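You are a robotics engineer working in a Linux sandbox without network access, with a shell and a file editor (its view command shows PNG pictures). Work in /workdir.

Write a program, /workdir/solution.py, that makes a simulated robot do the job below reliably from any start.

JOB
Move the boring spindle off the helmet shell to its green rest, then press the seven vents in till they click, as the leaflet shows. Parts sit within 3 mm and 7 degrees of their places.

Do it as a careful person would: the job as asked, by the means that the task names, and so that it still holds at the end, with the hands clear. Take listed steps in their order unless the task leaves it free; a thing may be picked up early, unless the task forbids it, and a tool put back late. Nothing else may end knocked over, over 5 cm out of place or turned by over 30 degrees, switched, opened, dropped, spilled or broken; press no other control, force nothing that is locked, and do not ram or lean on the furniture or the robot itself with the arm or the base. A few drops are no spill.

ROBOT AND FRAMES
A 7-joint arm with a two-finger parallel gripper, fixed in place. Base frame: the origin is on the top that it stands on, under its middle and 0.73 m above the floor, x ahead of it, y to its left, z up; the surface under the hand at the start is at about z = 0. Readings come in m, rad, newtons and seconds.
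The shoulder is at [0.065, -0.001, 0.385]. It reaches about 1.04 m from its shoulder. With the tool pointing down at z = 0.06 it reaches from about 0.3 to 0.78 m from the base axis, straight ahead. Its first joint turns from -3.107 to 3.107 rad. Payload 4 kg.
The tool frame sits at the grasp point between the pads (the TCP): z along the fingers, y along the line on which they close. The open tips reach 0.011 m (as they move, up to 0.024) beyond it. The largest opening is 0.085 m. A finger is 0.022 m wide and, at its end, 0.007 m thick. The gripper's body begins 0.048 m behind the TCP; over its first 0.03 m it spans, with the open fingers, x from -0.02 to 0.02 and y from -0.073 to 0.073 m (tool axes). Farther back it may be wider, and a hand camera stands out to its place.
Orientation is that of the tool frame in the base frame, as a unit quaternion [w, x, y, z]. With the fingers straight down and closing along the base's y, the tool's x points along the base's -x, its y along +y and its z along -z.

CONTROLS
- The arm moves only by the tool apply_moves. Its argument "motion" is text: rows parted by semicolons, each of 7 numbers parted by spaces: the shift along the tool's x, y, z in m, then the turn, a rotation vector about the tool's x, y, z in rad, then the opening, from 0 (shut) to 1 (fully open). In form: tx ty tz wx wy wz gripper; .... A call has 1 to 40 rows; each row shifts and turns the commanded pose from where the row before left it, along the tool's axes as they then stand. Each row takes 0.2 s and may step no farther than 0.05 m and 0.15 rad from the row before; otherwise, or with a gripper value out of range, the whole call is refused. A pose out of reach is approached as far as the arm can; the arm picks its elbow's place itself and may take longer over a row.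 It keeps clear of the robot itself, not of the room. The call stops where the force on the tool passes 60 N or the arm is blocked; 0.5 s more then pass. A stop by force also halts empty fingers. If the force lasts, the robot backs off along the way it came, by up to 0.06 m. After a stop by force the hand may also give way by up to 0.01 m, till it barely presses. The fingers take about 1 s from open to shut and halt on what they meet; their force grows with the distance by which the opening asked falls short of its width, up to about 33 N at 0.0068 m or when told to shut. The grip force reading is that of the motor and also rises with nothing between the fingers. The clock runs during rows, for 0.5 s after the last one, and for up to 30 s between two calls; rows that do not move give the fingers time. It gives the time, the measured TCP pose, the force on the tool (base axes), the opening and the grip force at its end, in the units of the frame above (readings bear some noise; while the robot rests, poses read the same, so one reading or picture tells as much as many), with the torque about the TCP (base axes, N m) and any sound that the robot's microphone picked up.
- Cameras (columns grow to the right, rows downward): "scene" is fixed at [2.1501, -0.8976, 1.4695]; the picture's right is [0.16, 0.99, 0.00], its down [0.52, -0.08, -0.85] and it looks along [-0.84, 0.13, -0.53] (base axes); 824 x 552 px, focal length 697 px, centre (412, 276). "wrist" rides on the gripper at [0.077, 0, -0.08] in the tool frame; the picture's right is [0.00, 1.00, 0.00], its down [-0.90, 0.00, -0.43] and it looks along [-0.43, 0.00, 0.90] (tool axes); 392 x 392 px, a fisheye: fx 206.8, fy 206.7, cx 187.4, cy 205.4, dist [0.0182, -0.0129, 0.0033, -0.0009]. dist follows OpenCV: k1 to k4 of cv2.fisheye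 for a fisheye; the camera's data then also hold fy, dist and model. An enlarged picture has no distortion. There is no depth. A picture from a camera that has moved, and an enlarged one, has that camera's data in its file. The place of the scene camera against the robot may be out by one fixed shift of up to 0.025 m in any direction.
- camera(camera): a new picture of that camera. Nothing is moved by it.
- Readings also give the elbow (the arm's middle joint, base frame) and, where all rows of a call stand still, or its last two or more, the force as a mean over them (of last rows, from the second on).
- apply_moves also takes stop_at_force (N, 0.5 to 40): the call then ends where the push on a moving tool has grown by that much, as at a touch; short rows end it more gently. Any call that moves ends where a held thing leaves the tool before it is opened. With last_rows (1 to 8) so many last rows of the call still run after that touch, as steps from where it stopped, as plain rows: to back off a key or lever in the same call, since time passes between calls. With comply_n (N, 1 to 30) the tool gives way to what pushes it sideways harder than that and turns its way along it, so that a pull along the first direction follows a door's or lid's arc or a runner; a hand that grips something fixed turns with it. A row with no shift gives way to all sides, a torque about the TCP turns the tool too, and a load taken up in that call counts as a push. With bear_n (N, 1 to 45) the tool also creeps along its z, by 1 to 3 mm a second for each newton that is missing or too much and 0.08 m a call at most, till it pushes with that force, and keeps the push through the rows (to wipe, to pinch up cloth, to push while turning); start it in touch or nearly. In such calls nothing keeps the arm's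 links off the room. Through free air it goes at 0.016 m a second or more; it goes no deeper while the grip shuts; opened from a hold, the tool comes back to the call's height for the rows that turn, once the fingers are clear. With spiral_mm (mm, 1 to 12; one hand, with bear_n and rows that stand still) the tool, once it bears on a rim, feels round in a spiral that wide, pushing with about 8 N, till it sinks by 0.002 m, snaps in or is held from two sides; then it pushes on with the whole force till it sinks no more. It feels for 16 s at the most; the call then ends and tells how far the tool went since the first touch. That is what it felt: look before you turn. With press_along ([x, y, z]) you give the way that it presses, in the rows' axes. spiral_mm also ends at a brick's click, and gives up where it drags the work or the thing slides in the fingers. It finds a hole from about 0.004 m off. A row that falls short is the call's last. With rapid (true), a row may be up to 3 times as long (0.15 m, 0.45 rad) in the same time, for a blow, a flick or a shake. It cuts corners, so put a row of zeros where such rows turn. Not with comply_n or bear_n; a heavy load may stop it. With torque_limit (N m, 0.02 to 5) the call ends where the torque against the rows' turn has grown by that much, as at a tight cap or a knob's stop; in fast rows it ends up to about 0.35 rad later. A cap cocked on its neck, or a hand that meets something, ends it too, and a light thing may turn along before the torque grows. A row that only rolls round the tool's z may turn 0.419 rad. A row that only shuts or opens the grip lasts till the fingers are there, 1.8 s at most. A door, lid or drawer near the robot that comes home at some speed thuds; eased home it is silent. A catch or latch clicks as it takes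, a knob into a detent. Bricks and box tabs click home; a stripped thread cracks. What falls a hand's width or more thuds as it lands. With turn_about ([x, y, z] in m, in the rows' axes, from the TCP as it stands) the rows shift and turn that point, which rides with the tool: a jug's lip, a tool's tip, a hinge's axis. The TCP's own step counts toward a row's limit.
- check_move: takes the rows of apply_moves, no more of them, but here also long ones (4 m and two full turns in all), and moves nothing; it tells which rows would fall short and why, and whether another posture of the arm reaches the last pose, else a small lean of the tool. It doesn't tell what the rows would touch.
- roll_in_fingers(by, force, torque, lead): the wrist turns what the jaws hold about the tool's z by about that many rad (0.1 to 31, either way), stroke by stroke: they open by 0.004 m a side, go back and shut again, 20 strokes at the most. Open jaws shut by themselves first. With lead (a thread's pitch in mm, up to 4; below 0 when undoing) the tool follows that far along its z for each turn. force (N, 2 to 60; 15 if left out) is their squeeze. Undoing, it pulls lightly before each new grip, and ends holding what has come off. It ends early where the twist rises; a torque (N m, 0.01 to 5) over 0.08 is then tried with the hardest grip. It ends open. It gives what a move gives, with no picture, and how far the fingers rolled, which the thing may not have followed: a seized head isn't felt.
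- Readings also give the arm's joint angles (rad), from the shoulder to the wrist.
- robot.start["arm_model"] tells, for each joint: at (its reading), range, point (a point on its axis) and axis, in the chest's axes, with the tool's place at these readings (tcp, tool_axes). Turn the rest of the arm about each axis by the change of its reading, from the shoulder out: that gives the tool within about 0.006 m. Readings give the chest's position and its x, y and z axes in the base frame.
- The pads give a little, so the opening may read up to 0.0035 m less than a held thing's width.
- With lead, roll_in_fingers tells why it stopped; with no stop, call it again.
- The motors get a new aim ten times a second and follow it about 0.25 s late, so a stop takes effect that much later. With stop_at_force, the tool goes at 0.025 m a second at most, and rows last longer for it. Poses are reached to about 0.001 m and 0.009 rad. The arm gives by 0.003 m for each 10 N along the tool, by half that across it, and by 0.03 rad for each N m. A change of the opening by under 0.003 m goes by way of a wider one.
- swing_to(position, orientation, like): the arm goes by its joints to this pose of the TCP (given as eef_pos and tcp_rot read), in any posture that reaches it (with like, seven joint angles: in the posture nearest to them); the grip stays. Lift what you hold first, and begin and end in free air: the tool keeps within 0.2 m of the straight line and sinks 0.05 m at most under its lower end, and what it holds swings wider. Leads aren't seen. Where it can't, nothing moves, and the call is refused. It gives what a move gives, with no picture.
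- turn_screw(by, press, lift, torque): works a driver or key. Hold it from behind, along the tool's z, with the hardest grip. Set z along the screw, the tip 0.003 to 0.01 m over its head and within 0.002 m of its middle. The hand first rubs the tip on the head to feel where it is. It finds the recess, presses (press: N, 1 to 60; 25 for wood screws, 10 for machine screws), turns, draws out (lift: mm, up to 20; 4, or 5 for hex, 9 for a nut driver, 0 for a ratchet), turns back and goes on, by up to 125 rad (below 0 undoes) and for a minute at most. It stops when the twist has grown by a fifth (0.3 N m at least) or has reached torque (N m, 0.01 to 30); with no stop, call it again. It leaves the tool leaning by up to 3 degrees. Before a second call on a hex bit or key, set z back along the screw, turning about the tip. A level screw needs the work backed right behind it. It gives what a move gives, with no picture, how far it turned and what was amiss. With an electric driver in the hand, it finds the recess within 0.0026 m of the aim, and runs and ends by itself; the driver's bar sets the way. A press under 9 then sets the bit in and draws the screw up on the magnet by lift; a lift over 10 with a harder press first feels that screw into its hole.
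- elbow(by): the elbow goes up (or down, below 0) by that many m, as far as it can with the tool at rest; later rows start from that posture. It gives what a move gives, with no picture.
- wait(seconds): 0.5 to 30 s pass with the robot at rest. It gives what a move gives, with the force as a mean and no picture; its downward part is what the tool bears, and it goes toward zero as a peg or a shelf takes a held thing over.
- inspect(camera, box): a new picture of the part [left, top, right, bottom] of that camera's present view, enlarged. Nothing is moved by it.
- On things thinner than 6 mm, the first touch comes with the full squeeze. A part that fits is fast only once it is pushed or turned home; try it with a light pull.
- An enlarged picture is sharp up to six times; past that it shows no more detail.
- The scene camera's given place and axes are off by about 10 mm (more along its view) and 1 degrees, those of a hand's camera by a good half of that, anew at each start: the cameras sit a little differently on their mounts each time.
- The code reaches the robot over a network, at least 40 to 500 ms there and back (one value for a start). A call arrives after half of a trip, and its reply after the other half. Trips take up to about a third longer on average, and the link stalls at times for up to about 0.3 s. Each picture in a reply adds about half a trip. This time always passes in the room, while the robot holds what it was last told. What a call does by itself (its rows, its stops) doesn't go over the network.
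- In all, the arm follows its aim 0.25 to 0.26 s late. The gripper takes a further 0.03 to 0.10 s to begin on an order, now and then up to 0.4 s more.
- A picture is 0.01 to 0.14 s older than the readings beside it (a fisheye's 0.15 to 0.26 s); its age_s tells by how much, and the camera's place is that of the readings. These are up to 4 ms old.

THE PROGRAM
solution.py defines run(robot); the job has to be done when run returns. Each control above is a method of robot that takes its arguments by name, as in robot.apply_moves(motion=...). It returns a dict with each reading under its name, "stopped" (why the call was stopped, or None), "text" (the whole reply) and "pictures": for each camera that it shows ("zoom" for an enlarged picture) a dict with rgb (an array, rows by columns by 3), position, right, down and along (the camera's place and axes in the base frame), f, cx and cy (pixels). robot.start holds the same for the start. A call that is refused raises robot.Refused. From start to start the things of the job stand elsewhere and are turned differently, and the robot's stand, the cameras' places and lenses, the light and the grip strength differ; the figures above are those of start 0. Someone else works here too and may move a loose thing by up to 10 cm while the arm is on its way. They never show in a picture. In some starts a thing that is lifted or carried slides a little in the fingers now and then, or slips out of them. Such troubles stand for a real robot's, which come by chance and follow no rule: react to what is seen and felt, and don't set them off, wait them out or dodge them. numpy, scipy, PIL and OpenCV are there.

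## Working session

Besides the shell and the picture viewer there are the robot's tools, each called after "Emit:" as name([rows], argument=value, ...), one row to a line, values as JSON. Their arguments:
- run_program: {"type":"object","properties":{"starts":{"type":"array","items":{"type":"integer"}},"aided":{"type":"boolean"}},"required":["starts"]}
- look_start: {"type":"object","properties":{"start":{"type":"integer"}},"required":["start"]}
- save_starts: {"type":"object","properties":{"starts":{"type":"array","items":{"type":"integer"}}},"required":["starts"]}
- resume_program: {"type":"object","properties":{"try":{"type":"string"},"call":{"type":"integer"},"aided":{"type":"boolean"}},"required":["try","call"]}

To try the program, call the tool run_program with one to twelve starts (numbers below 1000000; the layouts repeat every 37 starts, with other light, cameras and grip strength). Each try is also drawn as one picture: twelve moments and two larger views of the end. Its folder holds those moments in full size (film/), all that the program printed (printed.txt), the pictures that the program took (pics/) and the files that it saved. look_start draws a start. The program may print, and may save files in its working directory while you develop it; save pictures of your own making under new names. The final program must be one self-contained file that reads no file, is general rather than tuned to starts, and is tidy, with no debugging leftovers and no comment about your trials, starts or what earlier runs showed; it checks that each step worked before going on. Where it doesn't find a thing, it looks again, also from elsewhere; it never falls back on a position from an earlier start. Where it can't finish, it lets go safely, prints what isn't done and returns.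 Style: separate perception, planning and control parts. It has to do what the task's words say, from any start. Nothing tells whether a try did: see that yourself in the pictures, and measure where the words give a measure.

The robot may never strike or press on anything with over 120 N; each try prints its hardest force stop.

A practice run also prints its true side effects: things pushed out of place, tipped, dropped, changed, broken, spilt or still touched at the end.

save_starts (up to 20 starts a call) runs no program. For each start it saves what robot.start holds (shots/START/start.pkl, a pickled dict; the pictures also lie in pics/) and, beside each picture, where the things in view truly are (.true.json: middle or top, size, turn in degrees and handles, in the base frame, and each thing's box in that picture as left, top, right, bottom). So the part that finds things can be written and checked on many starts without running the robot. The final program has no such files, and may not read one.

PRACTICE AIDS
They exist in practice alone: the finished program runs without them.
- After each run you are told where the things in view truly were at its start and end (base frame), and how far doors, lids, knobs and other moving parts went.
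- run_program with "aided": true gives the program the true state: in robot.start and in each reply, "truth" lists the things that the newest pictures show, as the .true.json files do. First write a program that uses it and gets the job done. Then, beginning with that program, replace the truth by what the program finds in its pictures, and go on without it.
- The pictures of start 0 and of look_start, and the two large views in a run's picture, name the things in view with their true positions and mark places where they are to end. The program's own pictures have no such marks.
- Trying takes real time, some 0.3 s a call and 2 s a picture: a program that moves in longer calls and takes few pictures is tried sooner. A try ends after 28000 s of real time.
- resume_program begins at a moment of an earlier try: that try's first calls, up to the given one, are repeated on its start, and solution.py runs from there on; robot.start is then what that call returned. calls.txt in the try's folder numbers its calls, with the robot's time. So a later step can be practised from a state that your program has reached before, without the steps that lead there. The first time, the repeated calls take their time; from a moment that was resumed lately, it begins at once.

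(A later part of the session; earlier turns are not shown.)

```bash
cd /workdir && n=$(grep -n "SETBACK what was held" runs/016_start2/log.txt | head -1 | cut -d: -f1); head -$n runs/016_start2/log.txt | grep -v "like\|  saw\|  tile" | cut -c1-230 | head -n -100 | awk 'NR>8' | sed 's/ q \[[^]]*\]//' | head -90
```

```text
  route 1
   move [0.5001 0.4241 0.4   ] miss [-0.2628  0.1197 -0.2   ] F [-0.2, 0.0, 0.0] w 0.0851 t 31.6 
calibrated [0.3629 0.3277 0.    ] -0.00309902532602766 [-0.0041  0.0013  0.0079 -0.0017 -0.0089 -0.0016] [-0.      0.0002 -0.0004  0.      0.0002  0.0001 -0.0002 -0.0003  0.0002 -0.0001 -0.0001 -0.0003  0.0003 -0.0006 -0.0001 -0.0
collars [-54.558  -31.365  166.8069 -52.2334  29.8649 167.0192  -0.3217 -49.0201 166.9543  -0.0355  52.0377 166.4479  48.6426 -28.189  167.0365  53.9954  30.3562 167.1461] truth [([0.363, 0.327, 0.242], 0.0, 0)]
  route 1
   move [0.3171 0.3542 0.427 ] miss [0.0497 0.1149 0.4   ] F [0.5, 0.9, -0.1] w 0.0851 t 42.2 
  route 1
   move [0.4028 0.3334 0.45  ] miss [ 0.3361 -0.2482  0.1   ] F [-0.3, -0.2, -0.3] w 0.0851 t 53.2 
spindle 0.58 [0.3628 0.3307 0.2422] 3.132724507616412 [ 0.0164 -0.0521  0.9985] [([0.363, 0.327, 0.242], 0.0, 0)]
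  route 1
   move [0.3648 0.3244 0.3631] miss [0.0285 0.1958 0.0352] F [0.3, 0.4, -0.5] w 0.0851 t 62.0 
pick spindle 0.4187578760681174 [ 0.    -0.     0.112] [ 0. -0. -1.] 0.085 check 0.6323845006419306 [-0.0011  0.     -0.0008]
   move [0.3636 0.3281 0.2932] miss [0.4771 1.2468 0.8306] F [-0.4, -0.2, 0.1] w 0.0851 t 68.2 
   move [0.3636 0.3281 0.2932] miss [ 1.1771 -1.3532  0.4306] F [-0.8, -3.6, 0.6] w 0.0442 t 70.6 
   move [0.3636 0.3281 0.3312] miss [ 0.9771  0.8468 -0.6694] F [0.1, 0.0, -5.6] w 0.044 t 73.0 
spindle in hand 0.57 [  1.0675   1.6089 112.8871] [-1.7943 -1.0562] centre [0.3627 0.331  0.2783] 2.0575053419177887 [([0.364, 0.331, 0.279], -1.0, 2)] [-0.02, 0.02, 0.01]
  route 1
   move [0.5577 0.4128 0.3049] miss [ 0.0973  0.4629 -0.5757] F [0.3, -0.3, -5.2] w 0.044 t 80.5 
spindle in hand 0.66 [  1.9125   1.6372 112.8966] [-2.2065 -0.9684] centre [0.5555 0.4138 0.2528] 0.5140745654517425 [([0.556, 0.414, 0.253], 0.0, 1)] [0.01, -0.03, 0.01]
   move [0.5577 0.413  0.2849] miss [-0.0709  0.568   0.102 ] F [-0.4, -0.4, -5.5] w 0.044 t 86.1 
spindle in hand 0.66 [  2.0046   1.113  113.2612] [-2.2857 -0.7391] centre [0.5554 0.4139 0.2332] 0.22809098898087907 [([0.556, 0.414, 0.234], 0.0, 1)] [0.0, 0.01, 0.0]
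   move [0.5577 0.413  0.2469] miss [ 0.6291 -0.132  11.102 ] F [0.5, -0.4, -3.7] w 0.044 t 94.5 stopped in row 18: the force on the tool changed by as much 
spindle in hand 0.67 [  2.2774   1.5467 112.7064] [-2.3926 -1.013 ] centre [0.5561 0.4135 0.2063] 0.09877970496956653 [([0.556, 0.413, 0.206], 0.0, 1)] [-0.02, -0.05, 0.02]
   move [0.5583 0.4129 0.258 ] miss [0.1 0.6 0.2] F [0.2, 1.3, -0.5] w 0.0615 t 100.1 
   move [0.561  0.4116 0.3279] miss [0.045  0.8674 1.0619] F [-1.0, 0.5, 0.0] w 0.0615 t 102.2 
  route 1
   move [0.5824 0.3676 0.3913] miss [-0.0497  0.0401  0.017 ] F [0.4, 0.1, -0.2] w 0.0615 t 106.1 
  route 1
   move [0.5188 0.4252 0.4185] miss [-0.0062  0.1268  0.3134] F [0.4, 0.3, -0.5] w 0.0615 t 120.1 
spindle nan [0.5527 0.3389 0.4624] 89.53095112456259 [ 0.7169 -0.6972  0.0082] [([0.555, 0.413, 0.206], 0.0, 0)]
SETBACK there was no free way to go
  route 1
   move [0.5101 0.44   0.3913] miss [0.3496 0.2408 0.117 ] F [-0.2, 0.0, -0.3] w 0.0615 t 126.6 
  route 1
   move [0.5666 0.3749 0.4167] miss [ 0.0254 -0.1656 -0.0671] F [0.3, -1.2, 0.0] w 0.0615 t 140.4 
spindle 0.64 [0.5551 0.4184 0.2058] 4.735222865880335 [ 0.0008 -0.0825  0.9966] [([0.555, 0.413, 0.206], 0.0, 0)]
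  route 1
   move [0.5552 0.4085 0.3264] miss [-0.3403  0.2493  0.3832] F [0.2, -0.4, 0.0] w 0.0615 t 149.4 
   move [0.5552 0.4085 0.3264] miss [-0.2403  0.2493  0.3832] F [-0.5, 0.0, -0.6] w 0.0851 t 151.2 
pick spindle 0.42826474202121956 [-0.    -0.     0.112] [ 0. -0. -1.] 0.085 check 0.7592570166003767 [-0.0002  0.0023 -0.0017]
   move [0.5552 0.4142 0.2567] miss [-1.4869 -0.629  -0.1557] F [0.0, -0.4, 0.7] w 0.0851 t 157.0 
   move [0.5552 0.4142 0.2567] miss [-0.9869 -0.529   0.9443] F [0.8, -1.8, 0.0] w 0.044 t 159.2 
   move [0.5552 0.4142 0.3047] miss [-0.9869 -0.729  -0.7557] F [0.2, -0.5, -6.0] w 0.044 t 162.0 
spindle in hand 0.77 [  9.6977  -0.0306 111.5964] [-5.3648  0.1236] centre [0.5542 0.4138 0.2526] 0.6263383309519087 [([0.554, 0.413, 0.252], 1.0, 0)] [0.0, 0.0, -0.02]
   move [0.5554 0.4125 0.304 ] miss [-0.1414  0.4615 -0.4141] F [0.0, 0.0, -5.7] w 0.044 t 167.0 
spindle in hand 0.77 [  9.9998   0.0013 111.4603] [-5.3719  0.1746] centre [0.5547 0.413  0.2523] 0.20786954789970227 [([0.555, 0.413, 0.252], 0.0, 1)] [0.01, 0.02, -0.01]
   move [0.5556 0.4128 0.2839] miss [ 0.1247 -0.2372 -1.3064] F [0.3, 0.0, -5.8] w 0.044 t 173.0 
spindle in hand 0.77 [  9.7306  -0.1552 111.5981] [-5.325   0.0965] centre [0.5556 0.4134 0.2321] 0.0872910974377491 [([0.556, 0.413, 0.232], 0.0, 1)] [0.03, 0.01, 0.01]
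   move [0.5556 0.4128 0.2459] miss [-0.4753 -0.2372 11.5936] F [0.3, 0.1, -3.4] w 0.044 t 181.3 stopped in row 18: the force on the tool changed by as much 
spindle in hand 0.77 [ 10.3118   0.3225 111.6345] [-5.4934 -0.0175] centre [0.5547 0.4129 0.2064] 0.25460489473025305 [([0.555, 0.413, 0.206], 0.0, 1)] [-0.04, -0.01, 0.0]
   move [0.5551 0.4126 0.2575] miss [0.7 0.9 0.4] F [0.0, 0.5, 0.3] w 0.0625 t 186.5 
   move [0.5552 0.4062 0.3272] miss [ 2.3239 -0.0731  0.6957] F [0.3, -0.4, -0.3] w 0.0628 t 188.6 
  route 1
   move [0.5548 0.3602 0.3914] miss [-0.2434 -0.1792  0.6102] F [-0.5, -0.4, 0.3] w 0.0628 t 190.4 
  route 1
   move [0.5095 0.424  0.4157] miss [-0.1188 -0.0763  0.0672] F [0.2, -0.8, 0.4] w 0.0628 t 205.9 
spindle nan [0.5264 0.3462 0.4616] 89.09881157973832 [ 0.5056 -0.8626  0.0157] [([0.555, 0.413, 0.206], 0.0, 0)]
SETBACK there was no free way to go
   move [0.5089 0.4397 0.3914] miss [0.3559 0.8208 0.9102] F [-0.5, -0.5, 1.1] w 0.0628 t 212.2 
  route 1
   move [0.5663 0.3748 0.4169] miss [-0.1189  0.3421  0.3242] F [0.3, 0.4, -1.1] w 0.0628 t 226.1 
spindle 0.65 [0.5547 0.4181 0.206 ] 4.661720311270662 [ 0.0025 -0.0812  0.9967] [([0.555, 0.413, 0.206], 0.0, 0)]
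  route 1
   move [0.555  0.4082 0.3266] miss [-0.6495 -0.0242  0.0316] F [-0.7, 0.2, -0.1] w 0.0626 t 234.8 
   move [0.555  0.4082 0.3266] miss [-0.4495 -0.0242  0.3316] F [0.0, 0.5, 0.8] w 0.0853 t 236.6 
pick spindle 0.42480102108208284 [-0.     0.     0.112] [-0. -0. -1.] 0.085 check 0.7610218447934467 [-0.      0.0028 -0.0021]
   move [0.5549 0.4139 0.2568] miss [-0.8741  0.2894  0.6   ] F [0.6, -0.4, 0.1] w 0.0853 t 242.4 
   move [0.5549 0.4139 0.2568] miss [-0.4741 -0.2106  0.9   ] F [1.2, -1.2, -0.4] w 0.0438 t 244.6 
   move [0.5549 0.4139 0.3048] miss [ 0.0259 -0.6106  1.1   ] F [-0.4, -0.2, -5.0] w 0.0438 t 247.4 
spindle in hand 0.78 [  9.2981   0.0394 112.1809] [-5.0597  0.1807] centre [0.5545 0.4134 0.2538] 0.6743857306184726 [([0.555, 0.413, 0.254], 1.0, 0)] [0.0, -0.02, -0.04]
   move [0.5556 0.4127 0.3046] miss [ 0.0671 -0.4883  1.0368] F [-0.1, 0.4, -5.1] w 0.0438 t 252.7 
spindle in hand 0.78 [  9.285   -0.0991 112.1087] [-5.2847  0.2423] centre [0.555  0.4132 0.2537] 0.2687066235718625 [([0.555, 0.413, 0.253], 0.0, 1)] [0.01, 0.01, 0.04]
   move [0.5556 0.4122 0.2845] miss [-0.0178  0.3599 -0.5867] F [0.4, -0.2, -5.8] w 0.0438 t 258.4 
spindle in hand 0.78 [  9.6385  -0.0871 112.1664] [-5.3593  0.2689] centre [0.5551 0.4132 0.2327] 0.3366961114556403 [([0.555, 0.413, 0.233], 0.0, 1)] [0.0, -0.02, 0.02]
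   move [0.5556 0.4122 0.2465] miss [-0.0178  0.2599 11.3133] F [-0.2, 0.1, -4.3] w 0.0438 t 266.9 stopped in row 18: the force on the tool changed by as much 
spindle in hand 0.78 [ 10.0048  -0.0435 111.9695] [-5.3989  0.2192] centre [0.5551 0.4129 0.2064] 0.38497304564376383 [([0.555, 0.413, 0.206], 0.0, 0)] [0.01, -0.02, 0.01]
   move [0.5556 0.4125 0.2578] miss [-0.2 -0.5 -0.2] F [-0.5, -0.8, 0.2] w 0.0627 t 272.3 
   move [0.5559 0.4065 0.3275] miss [-2.2095 -0.168  -0.2389] F [0.4, 0.1, -0.5] w 0.0627 t 274.3 
  route 1
   move [0.5552 0.3604 0.3914] miss [ 0.3674 -0.0616 -0.1832] F [-0.2, 0.5, 0.0] w 0.0627 t 276.1 
  route 1
   move [0.51   0.4238 0.4158] miss [-0.1304 -0.2636  0.0082] F [-0.5, 1.2, -0.1] w 0.0627 t 291.6 
spindle 0.7 [0.5556 0.4136 0.2059] 0.3708106962512226 [-0.0065  0.0004  1.    ] [([0.555, 0.413, 0.206], 0.0, 0)]
   move [0.51   0.4238 0.4158] miss [-0.2304 -0.2636  0.0082] F [-0.2, 0.2, 0.8] w 0.0423 t 298.0 
  route 1
   move [0.3899 0.2877 0.35  ] miss [ 0.1526 -0.1878  0.1   ] F [-0.2, -0.7, -1.0] w 0.0428 t 318.8 
  route 1
   move [0.2899 0.2877 0.35  ] miss [ 0.1526 -0.1932  0.2   ] F [-0.3, -0.4, 0.2] w 0.0428 t 330.6 
  route 1
   move [0.6129 0.1107 0.35  ] miss [ 0.858  -0.2715 -0.2   ] F [0.7, 0.0, -0.8] w 0.0428 t 345.4 
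```

```bash
cd /workdir && grep -B14 -A8 "SETBACK what was held" runs/016_start27/log.txt | grep -v "like\|  tile" | sed 's/ q \[[^]]*\]//' | cut -c1-230; ls -la --time-style=full-iso runs/016_start2/solution.py runs/016_start2/film.png solution.py
```

```text
   move [ 0.3759 -0.1838  0.2286] miss [ 0.1656 -0.2592 -0.3578] F [-0.3, 0.5, 1.2] w 0.0416 t 217.8 
   move [ 0.4841 -0.3675  0.07  ] miss [-0.2879 -0.1697 -0.4488] F [-0.6, 0.3, 0.2] w 0.0416 t 220.9 
pick yellow [ 0.5291 -0.3536  0.0123] [-0.9514 -0.2947 -0.0892] cost 4.925353739843213 held [ 0.001  -0.      0.0195] [ 0.8203  0.     -0.5719] 0.042
  saw yellow 0.88 [ 0.5279 -0.3535  0.0121] [-0.9546 -0.2978  0.0018] | true yel err [-0.8  0.8  0.1] tilt 90 (mine 90) yaw 107.0
   move [ 0.4882 -0.3659  0.0736] miss [ 0.1423 -0.0066  0.2882] F [0.2, 0.4, 0.2] w 0.0416 t 225.3 
pick yellow [ 0.5282 -0.3534  0.012 ] [-0.9546 -0.2978  0.0018] cost 4.1939677613417174 held [0.001  0.     0.0195] [ 0.8181  0.     -0.575 ] 0.042
   move [ 0.5183 -0.3565  0.0286] miss [ 1.1267  0.3996 -1.2584] F [0.3, 0.0, 0.7] w 0.0416 t 228.4 
   move [ 0.5183 -0.3565  0.0286] miss [ 0.9267  0.1996 -1.1584] F [0.2, 0.9, 0.1] w 0.0235 t 229.8 
   move [ 0.5139 -0.3579  0.0391] miss [ 1.1071  0.066  -0.0116] F [-0.6, 0.1, -0.8] w 0.0235 t 230.7 
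   move [ 0.4882 -0.3659  0.0736] miss [-0.0577  0.4934  0.1882] F [0.4, 0.3, 0.4] w 0.0235 t 231.7 
  route 2
   move [ 0.362  -0.3594  0.0986] miss [-0.0014 -0.3195 -0.1621] F [1.1, 0.5, 0.7] w 0.0 t 236.8 the held thing left the tool; the commanded pose is now the 
SETBACK what was held slipped out of the fingers
   move [ 0.362  -0.3597  0.1484] miss [ 0.6  1.7 -0.3] F [0.0, -0.3, -0.2] w 0.0 t 237.8 
   move [ 0.362  -0.3597  0.1484] miss [ 0.7  1.7 -0.7] F [0.0, -0.7, 0.0] w 0.0422 t 239.3 
  saw blue 0.59 [ 0.4286 -0.2944  0.0023] [ 0.0311 -0.0196 -0.9993] | true blu err [ 3.5  0.7 -4.2] tilt 180 (mine 178) yaw 58.0
  route 1
   move [ 0.4601 -0.1177  0.35  ] miss [0.1167 0.3005 0.1   ] F [-0.5, 0.4, 0.8] w 0.0422 t 247.8 
--
   move [ 0.5124 -0.2945  0.0919] miss [-0.1716 -0.3097  0.0083] F [0.2, -0.4, -0.8] w 0.0422 t 262.7 
pick yellow [ 0.5124 -0.2983  0.0139] [0.0024 0.8585 0.5128] cost 7.007027772738423 held [ 0.003 -0.     0.023] [ 0.8105  0.     -0.5857] 0.042
  saw yellow 0.87 [ 0.5125 -0.2981  0.0136] [0.0027 0.8691 0.4947] | true yel err [ 0.5 -0.   0.4] tilt 61 (mine 60) yaw 105.0
   move [ 0.5125 -0.298   0.0913] miss [0.0856 0.0334 0.6463] F [-0.1, -0.7, 0.4] w 0.0422 t 265.9 
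pick yellow [ 0.5125 -0.298   0.0138] [0.0027 0.8691 0.4947] cost 10.02021074091893 held [ 0.     -0.      0.0225] [ 0.8691  0.     -0.4947] 0.042
   move [ 0.5125 -0.298   0.0363] miss [-0.4144 -0.1666 -0.2537] F [0.0, 0.4, 1.3] w 0.0422 t 268.9 
   move [ 0.5125 -0.298   0.0363] miss [-0.5144 -0.3666 -0.4537] F [-0.8, 0.2, 0.1] w 0.0234 t 270.1 
   move [ 0.5125 -0.298   0.0483] miss [-0.3144  1.4334 -0.0537] F [0.1, 0.0, 0.4] w 0.0234 t 271.1 
   move [ 0.5125 -0.298   0.0913] miss [ 0.2856  0.3334 -0.6537] F [0.6, 0.0, -0.2] w 0.0234 t 272.1 
  route 2
   move [ 0.4937 -0.3269  0.1864] miss [-0.2462 -0.5885  0.6556] F [-0.5, -0.2, 0.3] w 0.0234 t 274.3 
   move [ 0.3702 -0.2278  0.0676] miss [ 42.414  -63.9701  36.7699] F [-2.9, -0.5, -3.4] w 0.0001 t 276.2 the held thing left the tool; the commanded pose is now the   thud
SETBACK what was held slipped out of the fingers
   move [ 0.4126 -0.2918  0.1544] miss [ 3.4 -0.1  4.5] F [0.6, 0.4, 0.1] w 0.0001 t 277.3   thud
   move [ 0.416  -0.2919  0.1589] miss [ 0.   0.5 -0.9] F [-0.3, -0.1, 0.8] w 0.0421 t 278.7 
  saw blue 0.85 [ 0.4257 -0.295   0.0054] [ 0.0007  0.003  -1.    ] | true blu err [ 0.7 -0.  -1.1] tilt 180 (mine 180) yaw 58.0
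  saw blue 0.86 [ 0.4256 -0.2943  0.0094] [ 0.0128 -0.0624 -0.998 ] | true blu err [0.5 1.  2.9] tilt 180 (mine 176) yaw 58.0
  route 1
-rw-r--r-- 1 agent agent 1269804 1970-01-01 00:00:00.000000000 +0000 runs/016_start2/film.png
-rw-r--r-- 1 agent agent   97245 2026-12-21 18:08:50.796416732 +0000 runs/016_start2/solution.py
-rw-r--r-- 1 agent agent   97245 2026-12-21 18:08:23.251265870 +0000 solution.py
```

```bash
cd /workdir && head -5 runs/016_start27/calls.txt | cut -c1-200; grep -n "" runs/016_start27/calls.txt | awk '{print}' | sed -n 118,165p | cut -c1-170; ls runs/016_start27/film; for r in runs/01[0-4]*; do echo $r $(grep -c "^pick [wybr]" $r/printed.txt) $(grep -c SEAT $r/printed.txt) $(grep -c "left the tool" $r/printed.txt); done
```

```text
1 2.9 s swing_to
2 4.0 s wait
3 4.2 s camera
4 6.4 s swing_to
5 7.5 s wait
118:118 215.0 s wait
119:119 215.1 s inspect
120:120 217.8 s swing_to
121:121 220.9 s swing_to
122:122 221.1 s check_move
123:123 222.2 s wait
124:124 222.3 s inspect
125:125 225.3 s apply_moves
126:126 225.4 s check_move
127:127 228.4 s apply_moves
128:128 229.8 s apply_moves
129:129 230.7 s apply_moves
130:130 231.7 s apply_moves
131:131 236.8 s swing_to
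132:132 237.8 s apply_moves
133:133 239.3 s apply_moves
134:134 241.9 s wait
135:135 242.0 s inspect
136:136 247.8 s swing_to
137:137 248.9 s wait
138:138 249.0 s inspect
139:139 262.7 s swing_to
140:140 262.8 s check_move
141:141 263.9 s wait
142:142 264.0 s inspect
143:143 265.9 s apply_moves
144:144 266.0 s check_move
145:145 268.9 s apply_moves
146:146 270.1 s apply_moves
147:147 271.1 s apply_moves
148:148 272.1 s apply_moves
149:149 274.3 s swing_to
150:150 276.2 s swing_to
151:151 277.3 s apply_moves
152:152 278.7 s apply_moves
153:153 281.3 s wait
154:154 281.5 s inspect
155:155 286.1 s inspect
156:156 287.1 s inspect
157:157 291.6 s swing_to
158:158 292.8 s wait
159:159 292.9 s inspect
160:160 295.2 s inspect
161:161 295.9 s inspect
162:162 296.2 s inspect
163:163 298.3 s inspect
164:164 298.9 s inspect
165:165 299.2 s inspect
00_0s.png
01_62s.png
02_123s.png
03_277s.png
04_429s.png
05_672s.png
06_938s.png
07_1158s.png
08_1431s.png
09_1957s.png
10_2410s.png
11_2900s.png
runs/010_start8 14 7 0
runs/011_start10 10 3 0
runs/011_start2 0 0 1
runs/011_start3 10 3 0
runs/011_start5 13 2 2
runs/012_start3 0 0 0
runs/013_start2 0 0 0
runs/014_start8 0 0 1
```

View /workdir/runs/016_start27/film.png

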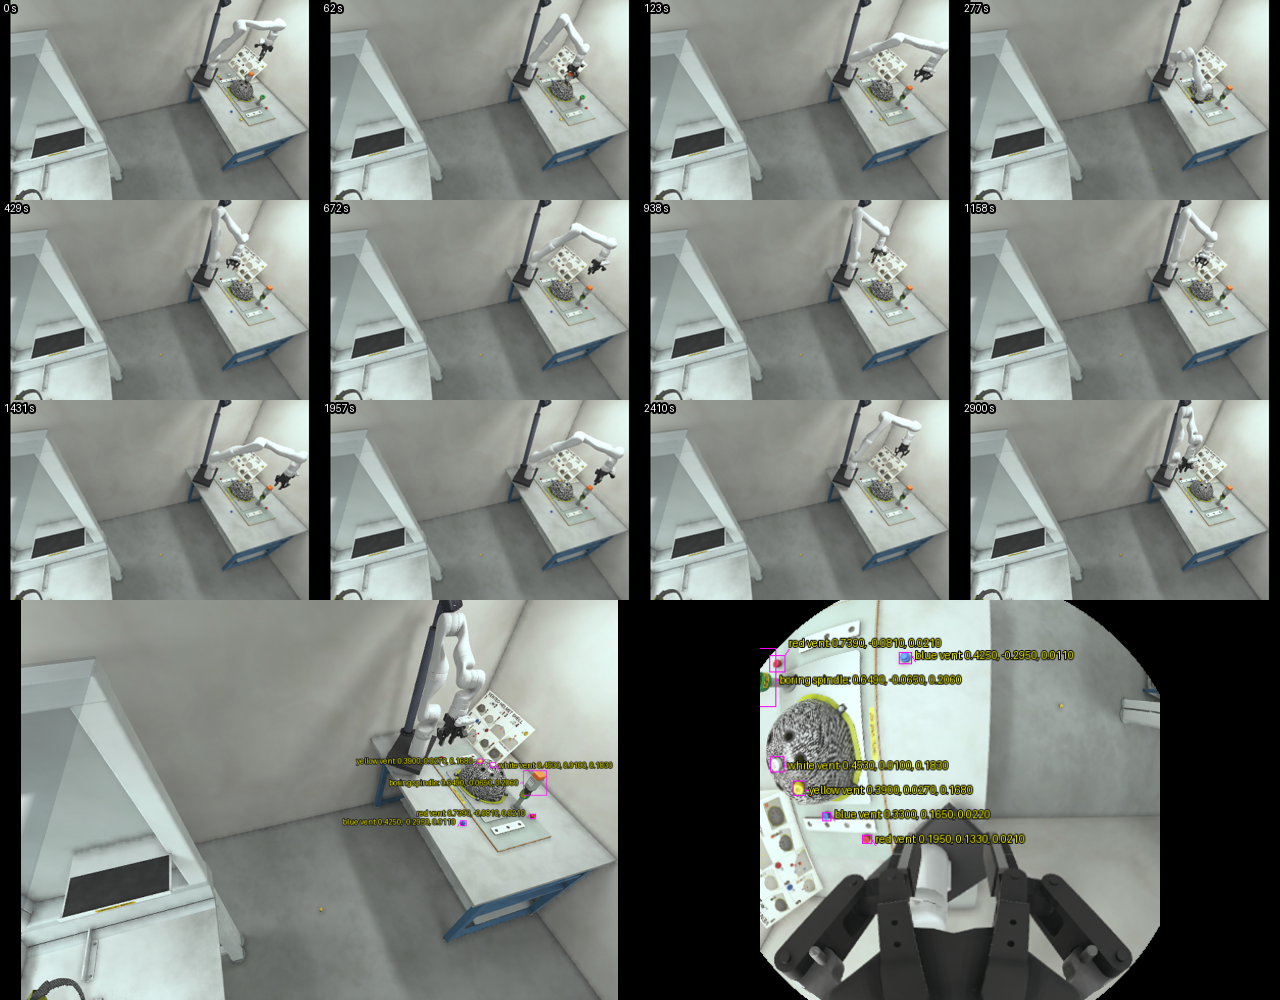

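```bash
cd /workdir && cat tools/show.py; ls runs/016_start2/pics/*.png | sed -n 14,50p | xargs -n1 basename | tr '\n' ' '; grep -B6 -A6 "left the tool" runs/011_start5/printed.txt | grep -v "like\|  tile" | sed 's/ q \[[^]]*\]//' | cut -c1-200
```

```text
import sys,glob
from PIL import Image,ImageDraw
r=sys.argv[1].split(':'); run=glob.glob(f'runs/{int(r[0]):03d}_start{r[1] if len(r)>1 else "*"}')[0]; a,b=int(sys.argv[2]),int(sys.argv[3]); cols=int(sys.argv[4]) if len(sys.argv)>4 else 5; sz=int(sys.argv[5]) if len(sys.argv)>5 else 300
fs=[f for f in sorted(glob.glob(run+'/pics/*.png'),key=lambda f:int(f.split('/')[-1].split('_')[0])) if a<=int(f.split('/')[-1].split('_')[0])<=b]
W=Image.new('RGB',(sz*cols,sz*((len(fs)+cols-1)//cols)))
for k,f in enumerate(fs):
    i=Image.open(f).convert('RGB'); s=min(i.size); i=i.crop(((i.width-s)//2,0,(i.width+s)//2,s)).resize((sz,sz),Image.LANCZOS)
    ImageDraw.Draw(i).text((3,3),f.split('/')[-1],fill=(255,0,255)); W.paste(i,(sz*(k%cols),sz*(k//cols)))
W.save('view/a.png')
029_wrist.png 030_zoom.png 034_wrist.png 035_zoom.png 040_zoom.png 047_zoom.png 052_zoom.png 056_zoom.png 060_zoom.png 067_wrist.png 068_zoom.png 072_wrist.png 073_zoom.png 077_wrist.png 078_zoom.png 082_wrist.png 083_zoom.png 089_zoom.png 095_zoom.png 1000_zoom.png 1001_zoom.png 1005_zoom.png 1009_zoom.png 100_zoom.png 1010_zoom.png 1014_zoom.png 1015_zoom.png 1016_zoom.png 1019_zoom.png 1022_zoom.png 1023_zoom.png 1024_zoom.png 1025_zoom.png 1026_zoom.png 1029_zoom.png 1030_zoom.png 1031_zoom.png    move [ 0.4329 -0.6347  0.3887] miss [-0.2196 -0.1889  0.0613] F [0.2, -0.1, 0.1] w 0.0234 t 257.6 
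   move [ 0.4017 -0.3109  0.0669] miss [ 0.1577 -0.7235 -0.1819] F [0.5, -0.8, -0.2] w 0.0234 t 261.4 
put down [ 0.4171 -0.3067  0.0165] [0. 0. 1.]
in hand 0.93 [-0.0004 -0.0004  0.0179] [ 0.8154  0.0029 -0.5789] expected [ 0.001 -0.     0.019] [ 0.8082 -0.     -0.589 ] | true yel err [ 0.  -0.6 -0.5] tilt 1 (mine 1) yaw 79.0
   move [ 0.4034 -0.3108  0.0351] miss [ 0.3419 -0.9112  0.4708] F [-0.3, 0.6, 0.0] w 0.0183 t 264.9 
   move [ 0.4034 -0.3108  0.0241] miss [ 0.4419 -1.1112 11.5708] F [-0.3, 0.7, -0.6] w 0.0 t 266.0 stopped in row 2: the held thing left the tool; the commande
   move [ 0.4038 -0.3119  0.0357] miss [0.  0.  0.1] F [-0.5, -0.3, -0.9] w 0.0419 t 267.6 
   move [ 0.3606 -0.3235  0.0676] miss [ 0.3451  0.8143 -0.037 ] F [-0.3, -0.9, -1.4] w 0.0419 t 269.5 
  route 2
   move [ 0.3528 -0.4207  0.157 ] miss [ 0.0986  0.3716 -0.9099] F [0.0, 0.2, 0.5] w 0.0419 t 273.0 
--
   move [ 0.4161 -0.3013  0.0351] miss [ 0.0171 -1.2503  0.3773] F [0.3, -0.3, -0.3] w 0.0423 t 336.0 
   move [ 0.4161 -0.3013  0.0351] miss [ 0.0171 -1.2503  0.6773] F [0.7, -0.7, -0.1] w 0.0235 t 337.5 
   move [ 0.4161 -0.302   0.0471] miss [-1.1179  0.4482 -0.2921] F [-0.5, 0.4, -0.3] w 0.0235 t 338.5 
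   move [ 0.4163 -0.3062  0.0899] miss [-0.9234 -0.0484  0.2879] F [-0.1, -0.6, -0.1] w 0.0235 t 339.8 
  route 2
   move [ 0.5697 -0.0792  0.4615] miss [ 0.6209 -6.9607 -8.1071] F [-0.8, 0.5, 0.2] w 0.0 t 343.3 the held thing left the tool; the commanded pose is now the   thud
   move [ 0.5703 -0.0862  0.4534] miss [ 0.  -0.2 -0.1] F [0.0, -1.6, 0.0] w 0.0422 t 344.8 
SETBACK the vent slipped out of the fingers
  saw red 0.67 [ 0.3602 -0.1235  0.0223] [ 0.0217 -0.0098  0.9997] | true red err [-1.9  0.5 -3.2] tilt 0 (mine 1) yaw -160.0
```

```bash
cd /workdir && python tools/show.py 16:2 29 89 6 330
```

```text
(no output)
```

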